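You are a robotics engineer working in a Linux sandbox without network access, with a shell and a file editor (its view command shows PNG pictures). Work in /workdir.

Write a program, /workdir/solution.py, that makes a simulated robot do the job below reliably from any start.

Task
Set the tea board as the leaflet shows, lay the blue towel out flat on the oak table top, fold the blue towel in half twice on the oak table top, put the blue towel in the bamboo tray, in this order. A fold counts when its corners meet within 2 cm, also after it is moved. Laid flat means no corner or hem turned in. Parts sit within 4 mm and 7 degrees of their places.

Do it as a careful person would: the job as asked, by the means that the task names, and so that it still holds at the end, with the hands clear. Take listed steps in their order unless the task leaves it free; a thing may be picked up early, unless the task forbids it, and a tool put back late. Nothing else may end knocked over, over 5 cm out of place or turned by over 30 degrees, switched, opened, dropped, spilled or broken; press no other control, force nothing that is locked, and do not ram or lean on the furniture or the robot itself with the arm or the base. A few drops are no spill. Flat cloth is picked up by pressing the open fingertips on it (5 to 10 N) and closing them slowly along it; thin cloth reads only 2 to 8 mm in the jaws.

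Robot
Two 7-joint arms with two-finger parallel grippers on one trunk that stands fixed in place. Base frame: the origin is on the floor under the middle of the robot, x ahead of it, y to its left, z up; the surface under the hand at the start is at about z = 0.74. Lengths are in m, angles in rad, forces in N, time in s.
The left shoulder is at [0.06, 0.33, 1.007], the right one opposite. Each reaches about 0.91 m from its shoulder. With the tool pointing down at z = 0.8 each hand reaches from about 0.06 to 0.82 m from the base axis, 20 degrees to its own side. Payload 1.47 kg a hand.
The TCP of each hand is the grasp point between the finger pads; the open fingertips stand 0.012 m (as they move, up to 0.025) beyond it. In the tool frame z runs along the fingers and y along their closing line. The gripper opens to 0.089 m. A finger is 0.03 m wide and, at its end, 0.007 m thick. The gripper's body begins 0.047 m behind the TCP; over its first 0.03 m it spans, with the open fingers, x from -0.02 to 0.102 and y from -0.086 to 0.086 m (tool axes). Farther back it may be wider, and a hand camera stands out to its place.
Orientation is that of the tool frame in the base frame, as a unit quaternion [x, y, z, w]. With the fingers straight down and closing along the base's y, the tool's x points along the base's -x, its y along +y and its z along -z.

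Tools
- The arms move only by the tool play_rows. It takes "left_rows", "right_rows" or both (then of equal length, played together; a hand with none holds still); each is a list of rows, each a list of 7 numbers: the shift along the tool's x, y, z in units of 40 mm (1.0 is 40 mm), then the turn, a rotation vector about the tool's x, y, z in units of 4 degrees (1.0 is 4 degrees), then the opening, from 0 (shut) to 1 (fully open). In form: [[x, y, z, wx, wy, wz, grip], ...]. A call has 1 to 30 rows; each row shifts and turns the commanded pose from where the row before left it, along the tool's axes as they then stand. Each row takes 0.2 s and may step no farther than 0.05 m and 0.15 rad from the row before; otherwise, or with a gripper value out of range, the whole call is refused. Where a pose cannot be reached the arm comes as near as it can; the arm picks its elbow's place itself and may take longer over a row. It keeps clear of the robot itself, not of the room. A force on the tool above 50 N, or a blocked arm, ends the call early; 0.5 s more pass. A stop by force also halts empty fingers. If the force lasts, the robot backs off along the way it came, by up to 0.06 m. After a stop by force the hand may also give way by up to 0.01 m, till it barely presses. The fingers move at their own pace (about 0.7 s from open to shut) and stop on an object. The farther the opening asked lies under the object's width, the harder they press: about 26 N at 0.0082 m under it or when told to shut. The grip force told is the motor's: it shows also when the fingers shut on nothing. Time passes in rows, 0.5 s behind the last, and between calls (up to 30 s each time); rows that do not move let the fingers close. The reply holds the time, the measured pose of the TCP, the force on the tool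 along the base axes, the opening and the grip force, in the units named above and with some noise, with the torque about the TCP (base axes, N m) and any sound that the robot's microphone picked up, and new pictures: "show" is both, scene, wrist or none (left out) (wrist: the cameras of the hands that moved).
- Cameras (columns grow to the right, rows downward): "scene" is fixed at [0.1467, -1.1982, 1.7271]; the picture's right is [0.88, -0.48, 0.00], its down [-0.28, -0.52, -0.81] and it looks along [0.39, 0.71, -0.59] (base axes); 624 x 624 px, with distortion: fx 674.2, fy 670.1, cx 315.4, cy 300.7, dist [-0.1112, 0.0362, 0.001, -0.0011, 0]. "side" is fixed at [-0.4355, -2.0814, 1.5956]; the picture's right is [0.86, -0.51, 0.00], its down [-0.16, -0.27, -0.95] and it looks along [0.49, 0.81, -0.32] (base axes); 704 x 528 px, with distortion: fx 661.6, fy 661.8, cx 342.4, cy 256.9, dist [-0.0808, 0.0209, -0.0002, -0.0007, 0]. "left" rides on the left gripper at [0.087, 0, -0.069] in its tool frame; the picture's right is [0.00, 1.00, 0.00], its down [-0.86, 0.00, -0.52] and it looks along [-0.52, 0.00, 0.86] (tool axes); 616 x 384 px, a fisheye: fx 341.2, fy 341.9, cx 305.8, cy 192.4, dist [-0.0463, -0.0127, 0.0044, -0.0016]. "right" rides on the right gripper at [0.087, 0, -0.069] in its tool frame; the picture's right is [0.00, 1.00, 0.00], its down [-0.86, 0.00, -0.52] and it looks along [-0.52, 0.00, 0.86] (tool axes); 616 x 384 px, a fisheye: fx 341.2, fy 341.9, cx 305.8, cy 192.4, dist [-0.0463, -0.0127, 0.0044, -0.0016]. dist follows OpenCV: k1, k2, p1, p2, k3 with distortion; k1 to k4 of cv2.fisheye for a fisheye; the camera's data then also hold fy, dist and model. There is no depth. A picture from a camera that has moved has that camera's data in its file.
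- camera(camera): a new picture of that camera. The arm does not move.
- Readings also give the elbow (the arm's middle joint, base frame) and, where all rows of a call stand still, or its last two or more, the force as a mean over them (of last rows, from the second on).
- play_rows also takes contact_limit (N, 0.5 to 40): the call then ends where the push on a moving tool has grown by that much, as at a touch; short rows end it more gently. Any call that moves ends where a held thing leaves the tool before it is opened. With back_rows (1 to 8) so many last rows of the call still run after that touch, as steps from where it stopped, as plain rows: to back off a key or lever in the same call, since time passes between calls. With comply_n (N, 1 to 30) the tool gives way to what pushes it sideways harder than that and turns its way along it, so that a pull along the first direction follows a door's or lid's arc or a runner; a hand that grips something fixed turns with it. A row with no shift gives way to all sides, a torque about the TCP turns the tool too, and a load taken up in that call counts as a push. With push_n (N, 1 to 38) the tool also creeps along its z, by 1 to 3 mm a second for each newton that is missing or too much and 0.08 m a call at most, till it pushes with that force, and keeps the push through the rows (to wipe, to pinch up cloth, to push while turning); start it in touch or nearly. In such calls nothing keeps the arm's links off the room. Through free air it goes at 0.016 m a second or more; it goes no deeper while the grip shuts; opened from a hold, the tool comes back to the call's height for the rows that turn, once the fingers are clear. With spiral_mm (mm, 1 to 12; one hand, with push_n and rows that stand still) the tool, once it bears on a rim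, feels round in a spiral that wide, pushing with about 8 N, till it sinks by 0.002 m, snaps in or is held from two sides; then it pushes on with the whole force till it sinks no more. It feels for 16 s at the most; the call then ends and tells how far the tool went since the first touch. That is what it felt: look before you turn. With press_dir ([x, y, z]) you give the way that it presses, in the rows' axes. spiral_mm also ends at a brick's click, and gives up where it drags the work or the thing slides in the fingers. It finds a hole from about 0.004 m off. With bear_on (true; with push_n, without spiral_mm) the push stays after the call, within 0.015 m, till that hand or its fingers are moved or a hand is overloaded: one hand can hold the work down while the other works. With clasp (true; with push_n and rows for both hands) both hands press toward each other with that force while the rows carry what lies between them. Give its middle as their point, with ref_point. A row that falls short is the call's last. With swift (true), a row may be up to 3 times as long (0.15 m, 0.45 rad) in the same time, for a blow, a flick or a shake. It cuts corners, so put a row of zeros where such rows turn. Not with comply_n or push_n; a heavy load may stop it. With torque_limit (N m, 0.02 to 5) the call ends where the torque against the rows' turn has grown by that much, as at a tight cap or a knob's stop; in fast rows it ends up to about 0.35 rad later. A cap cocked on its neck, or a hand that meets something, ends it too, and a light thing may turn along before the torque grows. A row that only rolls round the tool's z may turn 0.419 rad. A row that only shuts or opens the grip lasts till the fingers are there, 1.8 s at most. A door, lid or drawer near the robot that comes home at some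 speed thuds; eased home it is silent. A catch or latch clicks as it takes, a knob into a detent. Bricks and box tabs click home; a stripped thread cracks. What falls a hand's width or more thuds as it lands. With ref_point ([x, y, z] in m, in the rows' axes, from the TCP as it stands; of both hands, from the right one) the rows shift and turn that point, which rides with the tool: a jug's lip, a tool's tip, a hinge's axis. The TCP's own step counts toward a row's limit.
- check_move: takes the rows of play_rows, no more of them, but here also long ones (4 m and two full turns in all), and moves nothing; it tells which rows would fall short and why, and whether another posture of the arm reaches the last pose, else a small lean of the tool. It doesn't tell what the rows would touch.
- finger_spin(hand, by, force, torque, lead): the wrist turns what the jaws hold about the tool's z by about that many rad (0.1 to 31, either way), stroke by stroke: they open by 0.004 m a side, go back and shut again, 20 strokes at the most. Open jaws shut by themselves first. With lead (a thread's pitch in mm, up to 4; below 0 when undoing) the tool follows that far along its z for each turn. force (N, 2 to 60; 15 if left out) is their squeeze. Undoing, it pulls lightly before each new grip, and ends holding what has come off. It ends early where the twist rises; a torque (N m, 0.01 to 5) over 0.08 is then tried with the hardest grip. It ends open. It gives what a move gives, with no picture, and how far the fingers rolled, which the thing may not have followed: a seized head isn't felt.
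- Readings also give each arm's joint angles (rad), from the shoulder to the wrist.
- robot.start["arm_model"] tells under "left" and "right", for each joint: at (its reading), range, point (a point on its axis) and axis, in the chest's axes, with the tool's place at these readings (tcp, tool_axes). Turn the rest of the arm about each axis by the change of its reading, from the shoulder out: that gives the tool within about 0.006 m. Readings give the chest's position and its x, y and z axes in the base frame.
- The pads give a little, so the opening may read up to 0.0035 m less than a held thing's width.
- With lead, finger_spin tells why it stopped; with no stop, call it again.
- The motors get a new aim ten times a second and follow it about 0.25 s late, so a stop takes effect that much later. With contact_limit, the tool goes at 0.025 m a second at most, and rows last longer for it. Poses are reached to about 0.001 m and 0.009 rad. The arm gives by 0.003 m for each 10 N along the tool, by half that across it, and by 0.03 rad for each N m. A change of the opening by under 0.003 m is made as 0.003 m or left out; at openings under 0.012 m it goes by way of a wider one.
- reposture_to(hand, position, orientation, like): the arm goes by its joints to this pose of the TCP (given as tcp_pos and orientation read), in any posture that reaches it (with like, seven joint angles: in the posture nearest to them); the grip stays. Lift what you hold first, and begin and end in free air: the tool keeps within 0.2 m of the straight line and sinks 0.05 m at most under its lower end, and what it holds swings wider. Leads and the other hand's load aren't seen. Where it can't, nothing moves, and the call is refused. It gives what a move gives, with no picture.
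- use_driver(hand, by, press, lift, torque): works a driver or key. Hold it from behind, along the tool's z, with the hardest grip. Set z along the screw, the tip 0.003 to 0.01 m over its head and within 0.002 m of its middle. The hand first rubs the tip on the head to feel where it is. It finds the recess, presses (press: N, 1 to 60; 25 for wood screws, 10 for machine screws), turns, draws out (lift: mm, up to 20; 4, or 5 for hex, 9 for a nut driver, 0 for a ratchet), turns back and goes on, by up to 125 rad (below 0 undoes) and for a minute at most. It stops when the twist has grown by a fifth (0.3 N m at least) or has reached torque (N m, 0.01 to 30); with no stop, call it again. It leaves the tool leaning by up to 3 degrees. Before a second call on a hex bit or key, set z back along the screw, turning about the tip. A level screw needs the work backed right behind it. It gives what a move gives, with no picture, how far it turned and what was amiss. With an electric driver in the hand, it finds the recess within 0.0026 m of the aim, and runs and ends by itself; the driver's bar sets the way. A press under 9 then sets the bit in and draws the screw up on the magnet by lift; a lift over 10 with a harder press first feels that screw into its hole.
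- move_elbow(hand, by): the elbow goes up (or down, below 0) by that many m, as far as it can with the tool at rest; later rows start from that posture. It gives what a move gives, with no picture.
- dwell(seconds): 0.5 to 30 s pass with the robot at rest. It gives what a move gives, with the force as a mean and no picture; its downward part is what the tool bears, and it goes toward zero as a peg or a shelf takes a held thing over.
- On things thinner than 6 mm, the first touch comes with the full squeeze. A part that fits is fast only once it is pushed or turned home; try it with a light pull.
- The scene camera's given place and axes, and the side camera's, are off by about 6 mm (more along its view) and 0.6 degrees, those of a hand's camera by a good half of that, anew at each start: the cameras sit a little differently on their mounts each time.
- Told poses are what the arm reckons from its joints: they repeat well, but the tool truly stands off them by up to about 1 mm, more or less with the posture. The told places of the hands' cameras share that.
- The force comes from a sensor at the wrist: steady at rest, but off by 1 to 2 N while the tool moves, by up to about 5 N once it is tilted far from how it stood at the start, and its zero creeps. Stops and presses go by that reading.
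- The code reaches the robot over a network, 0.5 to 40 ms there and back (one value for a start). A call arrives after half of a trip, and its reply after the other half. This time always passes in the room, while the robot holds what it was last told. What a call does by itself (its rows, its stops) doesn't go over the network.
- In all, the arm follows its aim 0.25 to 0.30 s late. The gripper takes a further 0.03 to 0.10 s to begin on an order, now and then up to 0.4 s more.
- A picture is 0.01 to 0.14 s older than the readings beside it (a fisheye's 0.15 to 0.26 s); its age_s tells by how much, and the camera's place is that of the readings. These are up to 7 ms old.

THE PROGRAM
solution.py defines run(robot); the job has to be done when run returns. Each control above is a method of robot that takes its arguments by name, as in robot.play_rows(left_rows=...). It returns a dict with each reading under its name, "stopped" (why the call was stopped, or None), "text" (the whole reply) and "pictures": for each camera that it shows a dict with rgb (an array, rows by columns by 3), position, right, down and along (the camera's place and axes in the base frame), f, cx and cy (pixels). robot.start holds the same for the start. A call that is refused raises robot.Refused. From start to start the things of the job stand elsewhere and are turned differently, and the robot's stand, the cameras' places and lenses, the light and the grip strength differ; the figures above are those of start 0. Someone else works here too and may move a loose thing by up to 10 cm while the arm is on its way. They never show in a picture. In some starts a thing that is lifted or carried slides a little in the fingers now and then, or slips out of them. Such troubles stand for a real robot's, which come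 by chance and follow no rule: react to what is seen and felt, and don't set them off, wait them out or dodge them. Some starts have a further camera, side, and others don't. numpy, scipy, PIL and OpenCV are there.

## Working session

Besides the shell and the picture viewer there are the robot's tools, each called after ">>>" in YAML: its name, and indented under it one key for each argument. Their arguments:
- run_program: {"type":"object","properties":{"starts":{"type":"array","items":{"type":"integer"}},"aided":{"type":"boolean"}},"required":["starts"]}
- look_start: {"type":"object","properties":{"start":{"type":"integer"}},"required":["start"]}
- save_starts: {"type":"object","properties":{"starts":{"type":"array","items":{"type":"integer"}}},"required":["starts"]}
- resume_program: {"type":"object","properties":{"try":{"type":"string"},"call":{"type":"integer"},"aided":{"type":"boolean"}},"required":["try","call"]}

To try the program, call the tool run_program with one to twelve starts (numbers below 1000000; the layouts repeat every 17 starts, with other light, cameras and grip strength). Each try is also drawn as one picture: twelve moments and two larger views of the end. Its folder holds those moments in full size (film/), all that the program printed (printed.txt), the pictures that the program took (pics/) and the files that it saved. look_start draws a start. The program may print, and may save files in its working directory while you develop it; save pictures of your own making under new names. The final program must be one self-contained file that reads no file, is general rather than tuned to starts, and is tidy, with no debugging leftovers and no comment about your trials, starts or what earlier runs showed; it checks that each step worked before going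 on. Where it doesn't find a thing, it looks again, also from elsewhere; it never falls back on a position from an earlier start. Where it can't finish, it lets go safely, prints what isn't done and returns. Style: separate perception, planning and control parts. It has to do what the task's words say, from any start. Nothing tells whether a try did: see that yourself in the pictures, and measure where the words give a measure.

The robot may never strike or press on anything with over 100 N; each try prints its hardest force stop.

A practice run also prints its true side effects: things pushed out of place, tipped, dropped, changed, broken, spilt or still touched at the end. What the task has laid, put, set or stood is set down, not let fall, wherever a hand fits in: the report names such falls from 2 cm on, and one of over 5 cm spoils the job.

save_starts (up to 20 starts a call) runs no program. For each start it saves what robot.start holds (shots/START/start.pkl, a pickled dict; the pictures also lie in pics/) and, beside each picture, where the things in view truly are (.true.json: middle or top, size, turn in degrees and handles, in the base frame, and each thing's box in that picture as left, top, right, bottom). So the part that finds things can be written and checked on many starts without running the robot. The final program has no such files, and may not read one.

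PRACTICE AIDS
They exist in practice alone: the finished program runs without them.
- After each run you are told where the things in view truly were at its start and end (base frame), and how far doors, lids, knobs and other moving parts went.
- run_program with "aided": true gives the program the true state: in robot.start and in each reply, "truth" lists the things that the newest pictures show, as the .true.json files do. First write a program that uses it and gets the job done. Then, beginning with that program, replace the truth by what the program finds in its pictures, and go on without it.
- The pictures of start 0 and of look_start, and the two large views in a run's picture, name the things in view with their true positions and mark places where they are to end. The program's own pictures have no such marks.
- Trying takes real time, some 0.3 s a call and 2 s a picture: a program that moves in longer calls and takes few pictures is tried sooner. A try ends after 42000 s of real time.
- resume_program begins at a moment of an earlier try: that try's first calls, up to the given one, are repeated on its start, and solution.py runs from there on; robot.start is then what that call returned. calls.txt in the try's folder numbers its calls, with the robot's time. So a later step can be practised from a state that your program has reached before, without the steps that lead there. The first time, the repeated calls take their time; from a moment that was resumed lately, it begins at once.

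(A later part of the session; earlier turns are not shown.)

```bash
cd /workdir; ls; wc -l parts/*.py
```

```text
build.sh
dev
old
parts
pics
rep
runs
shots
solution.py
start0
    16 parts/00_head.py
    87 parts/10_geometry.py
    72 parts/20_view.py
   275 parts/22_tea_sight.py
    90 parts/24_table_sight.py
    61 parts/25_tray_sight.py
   190 parts/26_cloth_sight.py
   168 parts/40_plan.py
   493 parts/44_cloth_plan.py
   136 parts/50_control.py
    70 parts/60_station.py
   294 parts/70_tea.py
   174 parts/75_cloth_hands.py
   240 parts/80_towel.py
  2366 total
```

```bash
cd /workdir; cat parts/80_towel.py
```

```text
# ---------------------------------------------------------------- the job: the towel

class Towel:
    """Spreads the towel, folds it twice and lays it in the tray. The right hand does the looking."""

    LOOKOUTS = ((0.42, 0.16), (0.4, -0.2), (0.3, 0.2), (0.55, 0.1), (0.45, -0.45))
    PATIENCE = 70           # how often the towel is taken up before it is folded as it lies
    STROKES = 5             # at most, after each lay

    def __init__(self, station, tea):
        self.station, self.arms, self.tea, self.z = station, station.arms, tea, station.z
        self.hands = ClothHands(station)
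        self.cloth = self.tray = self.around = None
        self.place = tea.towel[:, :2].mean(0) if len(tea.towel) else np.array(self.LOOKOUTS[0])
        self.barred = []            # hands and the places that they have failed to get to
        self.folder = "left"        # the hand that makes the second fold
        self.fold = 0.0             # the way that the last fold faces
        self.open_side = 0.0        # and the way that the towel's own corners lie in the folded towel
        self.curled = None          # the way that the hem faces that was held last
        self.takes = self.misses = 0

    def run(self):
        self.look()
        while True:
            self.spread()
            if self.fold_once() and self.fold_again() and self.stow():
                return
            if self.takes >= self.PATIENCE:
                raise Unfinished("the towel is not folded in the tray")
            self.loosen()

    def leeway(self, least):
        """What the checks let pass; it doubles over the last third of the patience."""
        return least * np.interp(self.takes / self.PATIENCE, (0.67, 1.0), (1.0, 2.0))

    # -- looking

    def view_of(self, place):
        """A picture from high over a place, with the left hand out of it."""
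        out = place - SHOULDER["right"][:2]
        slope = 1.6 * max(0.0, norm(out) - 0.72)
        pose = looking_at(at(place - 0.07 * unit(out), self.z), 0.45, angle_of(out) - math.pi, 0.6 + slope)
        aside = np.array([0.36, np.clip(place[1] + 0.36, 0.45, 0.65), self.z + 0.28])
        self.station.travel({"right": pose, "left": Pose(aside, allowed_yaw("left", aside, self.arms.pose("left").yaw))},
                            {"right": MAX_OPENING}, rest=2, ceiling=0.15)
        view = self.station.view("right")
        self.station.table.add(view, self.z)
        return view

    def find_tray(self):
        for place in ([] if self.tray is None else [self.tray.middle]) + [np.array(place) for place in self.LOOKOUTS]:
            found = find_tray(self.view_of(place), self.z)
            if found:
                self.tray = found
                return
        raise Unfinished("the tray was not found")

    def look(self, height=0.0):
        """Finds the towel, whose edges are at some height; the tray and the free room are brought up to date as well."""
        lookouts = iter(self.LOOKOUTS)
        for _ in range(len(self.LOOKOUTS) + 3):
            view = self.view_of(self.place)
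            cloth = Cloth(view, self.z + height, self.place)
            moved, self.place = norm(cloth.middle - self.place), cloth.middle
            if cloth.whole or (cloth.found and moved < 0.02):
                break
            if not cloth.found:
                self.place = np.array(next(lookouts, self.LOOKOUTS[0]))
        if not cloth.found:
            raise Unfinished("the towel was not found")
        fit = self.tray and fit_tray(view, self.tray, self.z)
        if not fit or fit.quality < 0.6 or norm(fit.middle - self.tray.middle) > 0.008:
            self.tray = find_tray(view, self.z) or self.tray
        if self.tray is None:
            self.find_tray()
        self.station.table.add_under(cloth.grid[cloth.mask][::5])
        self.tea.towel = np.zeros((0, 3))
        self.cloth = cloth
        self.around = Surroundings(self.station.table, self.tea.board, self.tray, self.tea.clutter(), self.z, self.barred)

    def still_there(self, grasp):
        """Whether a hand, over its hold, sees the towel where it was. Only the right camera's seat is known well."""
        hand = max(grasp.holds)
        radius, leeway = (0.14, 0.008) if self.cloth.frame and self.cloth.area > 0.4 * SIDE ** 2 else (0.06, 0.018)
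        moved = self.cloth.moved(self.station.view(hand), grasp.holds[hand].point, radius, self.z)
        print("    moved", hand, round(moved * 1000, 1), round(leeway * 1000))
        return moved < max(leeway, 0.014 * (hand == "left")) + 0.003 * self.misses

    # -- handling

    def take(self, grasp):
        """Pinches the towel; if that fails, looks at it again."""
        self.takes += 1
        if not self.hands.approach(grasp):
            self.barred += [(hand, hold.point) for hand, hold in grasp.holds.items()]
        elif self.still_there(grasp):
            if self.hands.pinch(grasp):
                self.misses, self.barred = 0, []
                return True
            self.hands.let_go()
        self.misses += 1
        self.look()
        return False

    def hang_and_lay(self, grasp, lay, speed):
        """Lays the held towel down, still holding it. True if it went as planned."""
        hands = self.hands
        if not hands.hang(lay, grasp.turn, speed):
            return False
        if len(hands.hands) == 2:
            hands.stretch(SIDE - 0.02)
        return hands.holding() == hands.hands and hands.lay_down(lay, speed)

    def put_down(self, lay):
        """Lets go of the towel, after bringing it down on the table if it is not there yet."""
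        hands = self.hands
        if len(hands.holding()) == 1 < len(hands.hands):
            hands.hands = hands.holding()
            empty = OTHER[hands.hands[0]]
            self.station.travel({empty: self.station.home(empty, hands.ASIDE)})
            if hands.middle()[2] > self.z + 0.2:
                lay = plan_tip_lay(self.around, hands.hands[0]) or lay
                hands.lay_down(lay, 0.2)
        hands.set_down(lay.middle)
        self.place = lay.middle
        hands.let_go(lay.way)

    def lay_anew(self, *planners):
        """Hangs the towel up and lays it down as the first planner that finds a way says."""
        depth = 0.036 + 0.012 * (self.misses % 3)
        plan = next(filter(None, (planner(self.cloth, self.around, self.hands.yaws(), depth) for planner in planners)), None)
        if plan is None:
            raise Unfinished("the towel lies where it cannot be taken")
        grasp, lay = plan
        if not self.take(grasp):
            return False
        self.place, self.curled = lay.middle, lay.way
        self.open_side += 2.0
        if not (self.hang_and_lay(grasp, lay, speed=0.2) and self.hands.tip_over(lay.way)):
            self.put_down(lay)
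        self.look()
        return True

    def smooth(self, leeway, done):
        """Makes one stroke, as that may shift the towel; False if there is none left to make."""
        strokes = [(self.hands.smooth_hem, stroke) for stroke in hem_strokes(self.cloth, self.curled, leeway)] if self.curled is not None else []
        strokes += [(self.hands.smooth, stroke) for stroke in corner_strokes(self.cloth.frame, leeway)]
        for make, stroke in strokes:
            fresh = all(make != other or norm(stroke.point - self.cloth.middle - place) > 0.03 for other, place in done)
            grasp = fresh and plan_stroke(stroke, self.around, self.hands.yaws())
            if grasp and self.hands.approach(grasp, shut=True):
                done.append((make, stroke.point - self.cloth.middle))
                make(grasp)
                self.look()
                return True
        return False

    # -- the steps

    def spread(self):
        """Lays the towel anew until it lies open, then smooths it. Where that gets no further,
        it is hung from one tip."""
        best, stalled, strokes = 0.0, 0.0, []
        while not self.cloth.is_flat(self.leeway(0.0075)):
            cloth = self.cloth
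            if cloth.is_open() and len(strokes) < self.STROKES and self.smooth(self.leeway(0.0075), strokes):
                continue
            if self.takes >= self.PATIENCE:
                raise Unfinished("the towel did not come flat")
            if not self.misses:
                stalled = 0.0 if cloth.area > best + 0.004 else stalled + np.interp(cloth.area / SIDE ** 2, (0.7, 0.9), (1.0, 0.25))
                best = max(best, cloth.area)
            planners = [plan_two_hand_spread, plan_one_hand_spread, partial(plan_unfold, self.open_side)]
            if stalled >= 2 or self.misses >= 3:
                planners.insert(0, planners[1 if cloth.area > 0.55 * SIDE ** 2 or self.takes % 2 else 2])
                best, stalled = 0.0, 0.0
            if self.lay_anew(*planners):
                strokes = []

    def loosen(self):
        """Undoes a fold that is not good enough, or moves an open towel that could not be folded where it lay."""
        unfold = partial(plan_unfold, self.open_side)
        for _ in range(3):
            if self.lay_anew(plan_two_hand_spread if self.cloth.is_open() else unfold, plan_one_hand_spread, unfold):
                return

    def fold_once(self):
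        for _ in range(3):
            plan = self.cloth.is_open() and plan_first_fold(self.cloth, self.around, self.hands.yaws())
            if plan and self.take(plan[0]):
                grasp, lay = plan
                done = self.hang_and_lay(grasp, lay, speed=0.11)
                self.put_down(lay)
                self.folder, self.fold, self.open_side = lay.rim_hand(), lay.way, lay.way + math.pi
                self.look(0.002)
                return done and self.is_folded(SIDE, SIDE / 2, 0.012)
        return False

    def fold_again(self):
        hands, hand = self.hands, self.folder
        for _ in range(3):
            flip = self.is_folded(SIDE, SIDE / 2, 0.014) and plan_second_fold(self.cloth, hand, self.around)
            if not flip:
                return False
            if self.come_to_scoop(hand, flip):
                if hands.scoop(hand, flip):
                    done = hands.turn_over(flip)
                    self.place = flip.places((SIDE / 4 - flip.far, 0.0))[0, :2]
                    hands.set_down(self.place)
                    hands.let_go(flip.way + math.pi)
                    self.fold, self.open_side = flip.way, angle_of(-heading(flip.way) - heading(self.fold))
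                    self.look(0.006)
                    return done and self.is_folded(SIDE / 2, SIDE / 2, 0.011)
                hands.let_go(flip.way)
            self.look(0.002)
        return False

    def come_to_scoop(self, hand, flip):
        """Brings a hand over the tray. True if the towel is still where it was then."""
        over, other = flip.scoop_poses(self.z)[0][0], OTHER[hand]
        return (self.station.travel({hand: over}, {hand: flip.OPENING}, rest=1, ceiling=0.15)
                and self.cloth.moved(self.station.view("right"), flip.foot, 0.1, self.z) < 0.006
                and self.station.travel({other: self.station.home(other, self.hands.ASIDE)}))

    def stow(self):
        hands = self.hands
        for _ in range(3):
            plan = self.is_folded(SIDE / 2, SIDE / 2, 0.014) and plan_stowing(self.cloth, self.folder, self.fold, self.around, hands.yaws())
            if plan and self.take(plan[0]):
                grasp, lay = plan
                done = hands.draw(lay, grasp.turn)
                hands.let_go()
                self.place, self.open_side = self.tray.middle, self.open_side + grasp.turn
                self.look(TRAY_FLOOR + 0.006)
                return done and self.is_folded(SIDE / 2, SIDE / 2, 0.011) and self.tray.beyond(self.cloth.outline).max() < 0
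        return False

    def is_folded(self, length, width, leeway):
        return self.cloth.misfit(length, width) < self.leeway(leeway)
```

```bash
cd /workdir; cat parts/44_cloth_plan.py
```

```text
# ---------------------------------------------------------------- planning: handling the towel

TIP = finger_reach(0.0)
NEAREST = 0.22              # that a hand on the table should come to its shoulder


@dataclass
class Hold:
    """Where the open fingertips land: to either side of a point, along a way. With a tilt the
    hand leans, so that the finger behind bears too when it lands beside the cloth. With creep it
    moves on while it shuts, so that the finger ahead stays where it is and pins the cloth."""
    point: np.ndarray
    way: float
    opening: float
    tilt: float = 0.0
    push: float = 7.0
    creep: float = 0.0

    def pose(self, yaw, z):
        pose = Pose(at(self.point, z), yaw, self.tilt * heading(self.way))
        return pose.shifted(-finger_reach(self.opening) * pose.axes[:, 2])


def edge_hold(point, inward, depth):
    """One finger lands on the table beside the outline, the other at some depth within it."""
    return Hold(point + (depth - 0.012) / 2 * heading(inward), inward, depth + 0.012, 0.03)


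@dataclass
class Lay:
    """A place for cloth of some length, and the way along which the hands drag it there."""
    length: float
    middle: np.ndarray = field(default_factory=lambda: np.zeros(2))
    way: float = 0.0
    merit: float = 0.0

    HELD = 0.028            # of the length, in and beyond the jaws
    SLIDE = 0.075           # how far the lower hem is dragged
    ONWARD = 0.024          # how far the hands go on along the table afterward
    DESCENT = ((0.0, 0.028), (0.028, 0.0), (0.078, -0.012), (0.133, -0.032))    # way made, and the lower hem's height

    def track(self):
        """The way of the fingertips, or of the point between them, with heights over the table.
        It sinks slowly while the lower hem touches down, so that this trails and isn't tucked under."""
        free, last = self.length - self.HELD, self.length / 2 - self.HELD
        stops = [(last - free - self.SLIDE + made, free + height) for made, height in self.DESCENT]
        return np.array([at(self.middle + ahead * heading(self.way), height)
                         for ahead, height in stops + [(last - 0.024, 0.05), (last, 0.014)]])

    def leans(self):
        return [np.zeros(2)] * len(self.track())

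    def lowest(self, hand):
        """How high over the table a hand's fingertips have to stay."""
        return 0.0

    def across(self):
        """From the right hand to the left one."""
        side = left_of(heading(self.way))
        return side if side[1] > 0 else -side

    def ends(self, hand, hands, z):
        """Where one of the hands has its fingertips at first, and at the very last."""
        aside = self.across() * math.copysign(SIDE / 2 - 0.03, SHOULDER[hand][1]) * (len(hands) == 2)
        places = self.track()[[0, -1]]
        return at(places[:, :2] + [aside, aside + self.ONWARD * heading(self.way)], z + places[:, 2].clip(self.lowest(hand)))


@dataclass
class Grasp:
    """Holds for one hand or both, the yaws to take them at, and how far the hands turn afterward."""
    holds: dict
    yaws: dict
    turn: float
    merit: float


class Surroundings:
    """The bare table that the towel may lie on, the things that the hands must keep clear of,
    and the places that a hand has failed to get to."""

    def __init__(self, table, board, tray, clutter, z, barred):
        self.z, self.barred, self.tray = z, barred, tray
        rim, outs = tray.rim(41)
        self.clutter = np.vstack([clutter] + [at(rim + side * 0.003 * outs, z + TRAY_RIM) for side in (-1, 1)])
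        self.inland = table.inland()
        on_board = np.all(abs(turned(MAP_GRID - board.middle[:2], -board.yaw)) < BOARD_SIZE / 2, -1)
        free = table.surface() & (self.inland > 0.005) & ~on_board & (tray.beyond(MAP_GRID) > 0.003)
        self.room = (ndimage.distance_transform_edt(free) - ndimage.distance_transform_edt(~free) - 0.5) * MAP_STEP

    def room_at(self, points):
        """How far points are from anything but bare table."""
        return self.room[map_cells(points)]

    def inland_at(self, points):
        return self.inland[map_cells(points)]

    def is_barred(self, hand, hold):
        """Whether the hand has failed to get there, or might pinch the tray's wall through the cloth."""
        swept = hold.point + np.linspace(-0.5, 0.5, 9)[:, None] * hold.opening * heading(hold.way)
        return (abs(self.tray.beyond(swept)).min() < 0.02
                or any(hand == other and norm(hold.point - place) < 0.02 for other, place in self.barred))


def tips_pose(place, yaw, lean):
    """The pose with the shut fingertips at a place."""
    pose = Pose(place, yaw, np.asarray(lean))
    return pose.shifted(-TIP * pose.axes[:, 2])


def fingertips_at(hand, place, yaw, lean=(0.0, 0.0)):
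    """The same, leaning outward if the arm needs that."""
    outward = unit(place[:2] - SHOULDER[hand][:2])
    for angle in np.arange(0.0, 1.2, 0.05):
        pose = tips_pose(place, yaw, lean + outward * angle)
        if arm_stretch(hand, pose) < EASY_STRETCH + 0.03 * (place[2] < 0.8):
            break
    return pose


def closing_line(pose, way):
    """The level line that a hand's fingers close along, in the sense nearer to a way."""
    line = unit(at(pose.axes[:, 1], 0.0))
    return line * np.sign(line[:2] @ heading(way))


def hand_points(pose, opening):
    """Points all over a hand, as clutter for the other one."""
    shares = np.array(list(itertools.product((0, 0.5, 1), (0, 1), (0, 0.5, 1))))
    local = np.vstack([low + shares * (high - low) for low, high in hand_boxes(opening)])
    return pose.p + np.vstack([local, local * [1, -1, 1]]) @ pose.axes.T


def arms_apart(places):
    """How far the right arm stays to the right of the left hand, and the left arm to the left of the right one."""
    gaps = []
    for hand, side in (("right", 1), ("left", -1)):
        arm, other = places[hand] - SHOULDER[hand][:2], places[OTHER[hand]] - SHOULDER[hand][:2]
        beyond = other @ unit(arm) > norm(arm)
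        gaps.append(norm(other - arm) if beyond else side * other @ left_of(unit(arm)))
    return min(gaps)


def plan_lay(around, hands, lay, width, ways):
    """The lay at its best place and along the best of the ways; or None. With no width, the cloth
    hangs from a tip. It stays over the table all the while, in case it slips."""
    half, along = lay.length / 2, np.linspace(0, 1, 7)[:, None]
    edge = np.array([[half, 0], [half, width / 2], [-half, width / 2], [-half, 0]] if width else
                    [[half, 0], [half, 0.03], [-0.3 * half, 0.11], [-half, 0.02]])
    shape = np.vstack([a + along * (b - a) for a, b in zip(edge, edge[1:])])
    shape = np.vstack([shape, shape * [1, -1], shape * [1, 0]])
    slid = shape[shape[:, 0] < -0.9 * half] - [lay.SLIDE, 0.0]
    middles = MAP_GRID[::2][around.room[::2] > 0.07]

    def merits(way):
        hung = middles[:, None] + turned(slid, way)
        room = np.hstack([around.room_at(middles[:, None] + turned(shape, way)), around.room_at(hung) + 0.03])
        merit = (-10 * np.mean(np.maximum(0.05 - room, 0) ** 2, 1) / 0.05 - 4 * np.maximum(0.008 - room.min(1), 0)
                 - np.maximum(0.05 - around.inland_at(hung).min(1), 0) - 0.02 * abs(math.sin(way)) * (len(hands) == 2))
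        for hand in SHOULDER:
            merit -= 0.5 * (np.linalg.norm(middles - SHOULDER[hand][:2], axis=1) - 0.62).clip(0)
        for hand in hands:
            ends = replace(lay, way=way).ends(hand, hands, 0.0)
            for place, limit in zip(ends, (0.66 - 0.5 * (lay.length - SIDE), 0.67)):
                reach = np.linalg.norm(middles + place[:2] - SHOULDER[hand][:2], axis=1)
                merit -= np.maximum(reach - limit, NEAREST - reach).clip(0) + 0.02 * reach / len(hands)
        return merit

    def hands_fit(placed):
        return all(max(hand_room(fingertips_at(hand, placed.ends(hand, hands, around.z)[1], placed.way + side),
                                 0.04, around.clutter) for side in (-math.pi / 2, math.pi / 2)) > 0.009 for hand in hands)

    table = np.array([merits(way) for way in ways])
    ranked = zip(*np.unravel_index(np.argsort(-table, axis=None)[:3000:6], table.shape))
    return next(filter(hands_fit, (replace(lay, middle=middles[j], way=ways[i], merit=table[i, j]) for i, j in ranked)), None)


def plan_grasp(holds, around, yaws_now, turn=0.0, lay=None):
    """The best yaws for holds, such that the hands still fit when they have turned by turn and
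    stand at the end of the lay. The merit is the least room; None if there is none."""
    def options(hand):
        hold, found = holds[hand], []
        for yaw in wrap(hold.way + math.pi / 2, math.pi) + math.pi * np.arange(-3, 4):
            first = last = hold.pose(yaw, around.z)
            if lay:
                last = fingertips_at(hand, lay.ends(hand, holds, around.z)[1], yaw + turn, lay.leans()[-1])
            if wrist_allows(hand, first) and wrist_allows(hand, last) and not around.is_barred(hand, hold):
                room = min(3 * hand_room(first, hold.opening, around.clutter) - 0.009,
                           3 * hand_room(last, 0.03, around.clutter) - 0.009,
                           FULL_STRETCH - arm_stretch(hand, first), norm(hold.point - SHOULDER[hand][:2]) - NEAREST + 0.02)
                found.append((first, last, room))
        return found

    best = None
    for choice in itertools.product(*map(options, holds)):
        room = min(0.03, *(room for _, _, room in choice))
        if len(choice) == 2:
            opening = max(hold.opening for hold in holds.values())
            room = min(room, *(hand_room(choice[0][k], opening, hand_points(choice[1][k], opening)) - 0.012 for k in (0, 1)))
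        yaws = {hand: first.yaw for hand, (first, _, _) in zip(holds, choice)}
        merit = room - 0.0005 * sum(abs(yaws[hand] - yaws_now[hand]) for hand in holds)
        if room > 0 and (best is None or merit > best.merit):
            best = Grasp(holds, yaws, turn, merit)
    return best


# ---------------------------------------------------------------- planning: spreading the towel

def hold_at(cloth, index, depth):
    return edge_hold(cloth.outline[index], angle_of(cloth.inward[index]), depth)


def corner_holds(cloth, corner, side, depth):
    """Holds on one side of a corner (0 is the counterclockwise one), each with its worth."""
    inward = angle_of(corner.sides[side]) + (math.pi / 2, -math.pi / 2)[side]
    for inset, worth in ((0.022, 1.0), (0.036, 0.7), (0.052, 0.4)):
        distances = np.linalg.norm(cloth.outline - corner.point - (inset + 0.4 * corner.missing) * corner.sides[side], axis=1)
        index = np.argmin(distances)
        if inset < 0.03 or (distances[index] < 0.005 and cloth.inward[index] @ heading(inward) > 0.92):
            yield edge_hold(cloth.outline[index], inward, depth), worth


def hold_pairs(cloth, depth):
    """Pairs of holds as (worth, hold, hold, whether both are at corners). Hung from the two ends
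    of a hem the towel comes flat; from a corner and another place it shows that corner's neighbour."""
    def is_direct(first, last):
        way = cloth.stretch(first, last)
        return len(way) * cloth.PACE < 1.15 * norm(cloth.outline[way[0]] - cloth.outline[way[-1]]) + 0.02

    straight = np.exp(-(ndimage.maximum_filter1d(abs(cloth.bends(7)), 11, mode="wrap") / 0.7) ** 2)
    for a, b in itertools.permutations(cloth.corners, 2):
        apart, direct = norm(a.point - b.point), is_direct(a.index, b.index)
        if 0.14 < apart < SIDE + 0.02:
            worth = a.chance * b.chance * (1.0 if direct else 0.55) * min(1.0, 0.2 + 3 * apart)
            for (first, x), (second, y) in itertools.product(corner_holds(cloth, a, 0, depth), corner_holds(cloth, b, 1, depth)):
                yield worth * x * y, first, second, direct and apart > SIDE - 0.04
    for corner, side in itertools.product(cloth.corners, (0, 1)):
        for index in range(0, len(cloth.outline), 6):
            ends = (corner.index, index) if side == 0 else (index, corner.index)
            way, apart = cloth.stretch(*ends), norm(cloth.outline[index] - corner.point)
            if 0.14 < apart < SIDE and len(way) < 0.55 * len(cloth.outline):
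                on_hem = cloth.hem[way].mean() * cloth.hem[index] * is_direct(*ends)
                worth = (corner.chance * straight[index] * (0.08 + 0.14 * cloth.level[index] + 1.5 * apart * on_hem)
                         * min(1.0, 0.3 / (len(way) * cloth.PACE)))
                for first, x in corner_holds(cloth, corner, side, depth):
                    yield worth * x, first, hold_at(cloth, index, depth), False


def plan_two_hand_spread(cloth, around, yaws_now, depth):
    """A grasp and a lay that drags the cloth after the hands without turning it over; or None."""
    lays, best, best_worth = {}, None, 0.015
    for worth, a, b, whole_hem in sorted(hold_pairs(cloth, depth), key=lambda pair: -pair[0])[:150]:
        for right, left in ((a, b), (b, a)):
            across = left.point - right.point
            if worth <= best_worth or unit(across)[1] < -0.35 or arms_apart({"left": left.point, "right": right.point}) < 0.115:
                continue
            way = 0.0 if (cloth.middle - right.point) @ left_of(across) > 0 else math.pi
            if (way, whole_hem) not in lays:
                lays[way, whole_hem] = plan_lay(around, list(SHOULDER), Lay(SIDE if whole_hem else SIDE + 0.04), SIDE,
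                                                way + np.radians(np.arange(-20, 21, 5)))
            lay = lays[way, whole_hem]
            if lay is None:
                continue
            turn = wrap(angle_of(lay.across()) - angle_of(across))
            grasp = plan_grasp({"right": right, "left": left}, around, yaws_now, turn, lay)
            merit = grasp and worth * (0.85 + 5 * grasp.merit) * (1 - 0.1 * abs(turn)) * math.exp(2 * lay.merit)
            if grasp and merit > best_worth:
                best, best_worth = (grasp, lay), merit
    return best


def plan_turn(hand, hold, facing, lay, around, yaws_now):
    """A grasp for one hand, which then turns what faces one way into the way of the lay; or None."""
    turn = wrap(lay.way - facing)
    grasps = [plan_grasp({hand: hold}, around, yaws_now, choice, lay) for choice in (turn, turn - math.copysign(2 * math.pi, turn))]
    return max(filter(None, grasps), key=lambda grasp: grasp.merit - 0.003 * abs(grasp.turn), default=None)


def best_plan(plans):
    return max((plan for plan in plans if plan[0]), default=None,
               key=lambda plan: plan[0].merit + plan[1].merit - 0.004 * abs(plan[0].turn))


def plan_tip_lay(around, hand):
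    return plan_lay(around, [hand], Lay(1.3 * SIDE), 0.0, np.radians(np.arange(0, 360, 15)))


def plan_hanging(holds, around, yaws_now, middle):
    """A grasp for one hand at the worthiest hold that it can take, and a lay; or None."""
    lays = {hand: plan_tip_lay(around, hand) for hand in SHOULDER}
    for _, hold in sorted(holds, key=lambda entry: -entry[0]):
        plan = best_plan((plan_turn(hand, hold, angle_of(hold.point - middle), lay, around, yaws_now), lay)
                         for hand, lay in lays.items() if lay)
        if plan:
            return plan
    return None


def plan_one_hand_spread(cloth, around, yaws_now, depth):
    """Like plan_two_hand_spread, for one hand: hung from one tip, all of the cloth comes loose."""
    holds = [(worth * (0.2 + corner.chance + max(0.0, corner.sides[0] @ corner.sides[1])), hold)
             for corner in cloth.corners for side in (0, 1) for hold, worth in corner_holds(cloth, corner, side, depth)]
    holds += [(0.1 * cloth.level[index], hold_at(cloth, index, depth)) for index in range(0, len(cloth.outline), 12)]
    return plan_hanging(holds, around, yaws_now, cloth.middle)


def plan_unfold(open_side, cloth, around, yaws_now, opening):
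    """The same for a towel that lies in layers, which are thought to be loose toward open_side.
    A small pinch on top of them takes only the uppermost."""
    holds = [(unit(corner.point - cloth.middle) @ heading(open_side),
              Hold(corner.point + 0.042 * unit(corner.sides.sum(0)), angle_of(side), opening))
             for corner in cloth.corners for side in corner.sides]
    holds += [(-1.0, Hold(cloth.middle + 0.01 * way, angle_of(way), opening)) for way in spokes(6)]
    return plan_hanging(holds, around, yaws_now, cloth.middle)


def corner_strokes(frame, leeway):
    """Strokes out along the diagonal at the corners that look short."""
    inwards = [unit(frame.corners.mean(0) - corner) for corner in frame.corners]
    return [Hold(corner + 0.048 * inward, angle_of(inward), 0.08)
            for corner, inward, gap in zip(frame.corners, inwards, frame.gaps) if gap > leeway]


def hem_strokes(cloth, way, leeway):
    """Strokes across the hem that faces a way, where that looks short; the shortest place first."""
    found = []
    for share in np.linspace(0.15, 0.85, 8):
        near, far = cloth.frame.between(cloth.frame.facing(way), share)
        line = near + np.linspace(-0.015, 0.03, 46)[:, None] * unit(far - near)
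        point = line[np.argmax(cloth.at(cloth.mask * 1.0, line) > 0.5)]
        found.append((SIDE - norm(far - point) - 0.004 * abs(share - 0.5), Hold(point, angle_of(far - near), 0.05)))
    return [stroke for short, stroke in sorted(found, key=lambda entry: -entry[0]) if short > leeway]


def plan_stroke(stroke, around, yaws_now):
    grasps = [plan_grasp({hand: stroke}, around, yaws_now) for hand in SHOULDER]
    return max(filter(None, grasps), default=None,
               key=lambda grasp: grasp.merit - 0.05 * norm(stroke.point - SHOULDER[next(iter(grasp.holds))][:2]))


# ---------------------------------------------------------------- planning: folding and stowing
# For the first fold the towel's middle line is pinched up, so that the halves hang side by side. They are
# laid down with one end on the tray's rim, where a finger gets under both layers to turn that end over.

@dataclass
class Wall:
    """A place on a side of the tray: its outer foot, and a way from there into the tray."""
    foot: np.ndarray
    way: float

    def places(self, *stops):
        """Places by how far they are past the wall and over the table."""
        return np.array([at(self.foot + past * heading(self.way), height) for past, height in stops])


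def tray_walls(tray):
    return [Wall(tray.middle - (TRAY_HALF + 0.0025) * heading(way), way) for way in tray.yaw + np.arange(4) * math.pi / 2]


def wall_toward(tray, place):
    return max(tray_walls(tray), key=lambda wall: heading(wall.way) @ (tray.middle - place))


@dataclass
class FoldLay(Lay):
    """The lay of the first fold, along a wall. The fingers point back along the cloth at its end,
    and all the way if the arms would be cramped otherwise."""
    wall: Wall = None
    first_lean: float = 0.0

    OVER = 0.03             # how far the towel's end lies past the wall
    ONWARD = 0.0
    DESCENT = ((0.0, 0.045), (0.02, 0.022), (0.055, 0.009), (0.085, 0.0), (0.12, -0.013), (0.147, -0.034))
    LEANS = (0.0, 0.0, 0.0, 0.0, 0.0, 0.12, 0.42, 0.6)

    def leans(self):
        return [-max(lean, self.first_lean) * heading(self.way) for lean in self.LEANS]

    def rim_hand(self):
        return "left" if self.across() @ heading(self.wall.way) > 0 else "right"

    def lowest(self, hand):
        return (TRAY_RIM + 0.017) * (hand == self.rim_hand())


@dataclass
class Flip(Wall):
    """The second fold. The once folded towel lies along the way, from far before the wall to over past it."""
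    far: float
    over: float
    yaw: float = 0.0
    last_lean: float = 0.7

    LEAN, OPENING = 0.7, 0.06           # of the hand as it scoops
    OVERSHOOT = 0.009                   # the upper half falls short by some of this when it is let go, and when it is moved

    def scoop_poses(self, z):
        """The hand's way down into the tray, under the towel's end and up with it; and its pose once it has shut."""
        def pose(tip, opening):
            leaning = Pose(tip + z * UP, self.yaw, -self.LEAN * heading(self.way))
            across = at(-heading(self.way) * math.cos(self.LEAN), math.sin(self.LEAN))
            return leaning.shifted(opening / 2 * across - finger_reach(opening) * leaning.axes[:, 2])

        tips = self.places((self.over + 0.042, 0.07), (self.over + 0.029, 0.022), (self.over + 0.027, 0.013),
                           (0.022, 0.013), (0.012, 0.02), (0.005, 0.029))
        return [pose(tip, self.OPENING) for tip in tips], pose(tips[-1], 0.004)

    def arc(self):
        """The fingertips' way over to the far end, and the hand's leans on it."""
        end = self.over - 0.005 - self.far - self.OVERSHOOT
        stops = ((0.234, 0.065), (0.197, 0.1), (0.145, 0.115), (0.088, 0.105), (0.036, 0.07), (0.007, 0.035), (0.0, 0.016))
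        leans = [-0.55, -0.25] + [share * self.last_lean for share in (0.15, 0.65, 0.93, 1.0, 1.0)]
        return self.places(*[(end + short, height) for short, height in stops]), [lean * heading(self.way) for lean in leans]

    def fitted(self, hand, around):
        """With the yaw and the greatest last lean that leave the hand room and the arm reach; and the least of those."""
        def room(flip):
            (way, leans), first = flip.arc(), flip.scoop_poses(around.z)[0][0]
            poses = [first] + [tips_pose(place + around.z * UP, flip.yaw, lean) for place, lean in zip(way, leans)]
            away = poses[-1].shifted(at(-0.03 * heading(self.way), 0.018))
            if not all(wrist_allows(hand, pose) for pose in poses):
                return -1.0
            return min(hand_room(away, 0.03, around.clutter), *(FULL_STRETCH - arm_stretch(hand, pose) for pose in poses))

        flips = [replace(self, yaw=yaw, last_lean=lean) for lean in (0.7, 0.6, 0.5, 0.4, 0.25)
                 for yaw in wrap(self.way + math.pi / 2, math.pi) + math.pi * np.arange(-2, 3)]
        best = max(flips, key=lambda flip: min(room(flip), 0.008) + 0.002 * flip.last_lean)
        return best, room(best)


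def plan_fold_lay(around):
    """The best lay for the first fold that leads away from the robot."""
    def rated(wall, way, shift):
        foot = wall.foot + shift * heading(way)
        lay = FoldLay(SIDE / 2, foot + (FoldLay.OVER - SIDE / 2) * heading(wall.way), way, wall=wall)
        lying = foot + turned(plane_grid((FoldLay.OVER - SIDE, -SIDE / 4), (-0.03, SIDE / 4 + 0.001), SIDE / 12), wall.way)
        first, last = np.transpose([[norm((end - SHOULDER[hand])[:2]) for end in lay.ends(hand, SHOULDER, 0.0)] for hand in SHOULDER])
        flip, room = Flip(foot, wall.way, SIDE - FoldLay.OVER, FoldLay.OVER).fitted(lay.rim_hand(), around)
        lacks = (around.room_at(lying).min() - 0.012, around.room_at(lying - lay.SLIDE * heading(way)).min() + 0.01,
                 room - 0.008, 0.7 - last.max(), 0.2 * (first.min() - 0.18))
        return replace(lay, merit=4 * np.minimum(lacks, 0).sum() + 0.04 * flip.last_lean - 0.2 * abs(shift - 0.025),
                       first_lean=float(np.clip((NEAREST + 0.02 - first.min()) / 0.25, 0.0, 0.4)))

    return max((rated(wall, wall.way + side, shift) for wall in tray_walls(around.tray) for side in (-math.pi / 2, math.pi / 2)
                for shift in np.arange(-0.005, 0.046, 0.01) if math.cos(wall.way + side) > 0.6), key=lambda lay: lay.merit)


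def plan_first_fold(cloth, around, yaws_now):
    """A grasp on both ends of a middle line of the flat towel, and a lay; or None."""
    lay, plans = plan_fold_lay(around), []
    for edge in (0, 1):
        lines = [cloth.frame.between(edge, share) for share in (0.085, 0.915)]
        right, left = sorted((Hold(cloth.halfway(a, b), angle_of(b - a), 0.044) for a, b in lines),
                             key=lambda hold: hold.point[1])
        if arms_apart({"left": left.point, "right": right.point}) > 0.13:
            turn = wrap(angle_of(lay.across()) - angle_of(left.point - right.point))
            plans.append((plan_grasp({"right": right, "left": left}, around, yaws_now, turn, lay), lay))
    return best_plan(plans)


def plan_second_fold(cloth, hand, around):
    """The flip for a once folded towel; None unless one end of it lies a little way past a wall."""
    wall = wall_toward(around.tray, cloth.middle)
    near, far = cloth.frame.between(cloth.frame.facing(wall.way), 0.5)
    near = cloth.view.slide_to(at(near, around.z + 0.004), around.z + TRAY_RIM + 0.005)[:2]
    way = angle_of(near - far)
    over = (near - wall.foot) @ heading(wall.way) / max(math.cos(way - wall.way), 0.1)
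    foot = near - over * heading(way)
    if not (0.012 < over < 0.05 and norm(foot - wall.foot) < 0.07 and abs(wrap(way - wall.way)) < 0.3):
        return None
    flip, room = Flip(foot, way, norm(foot - far), over).fitted(hand, around)
    return flip if room > 0 else None


class TrayLay(Lay):
    """The lay that draws the folded towel over a wall, into the middle of the tray."""
    ONWARD = 0.0

    def track(self):
        last = self.length / 2 - self.HELD
        stops = ((-TRAY_HALF - 0.038, 0.04), (-TRAY_HALF + 0.018, 0.042), (last - 0.035, 0.034), (last, TRAY_FLOOR + 0.008))
        return Wall(self.middle, self.way).places(*stops)


def plan_stowing(cloth, hand, fold, around, yaws_now):
    """A grasp on the towel's second fold, which faces a way, and a lay; or None.
    One finger pins all four layers while the other pushes the fold up against it."""
    nose, tail = cloth.frame.between(cloth.frame.facing(fold), 0.5)
    hold = Hold(nose + 0.0175 * unit(tail - nose), angle_of(tail - nose), 0.049, tilt=0.086, push=14.0, creep=0.0185)
    lay = TrayLay(SIDE / 2, around.tray.middle, wall_toward(around.tray, cloth.middle).way)
    grasp = plan_grasp({hand: hold}, around, yaws_now, wrap(lay.way - angle_of(nose - tail)), lay)
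    return grasp and (grasp, lay)
```

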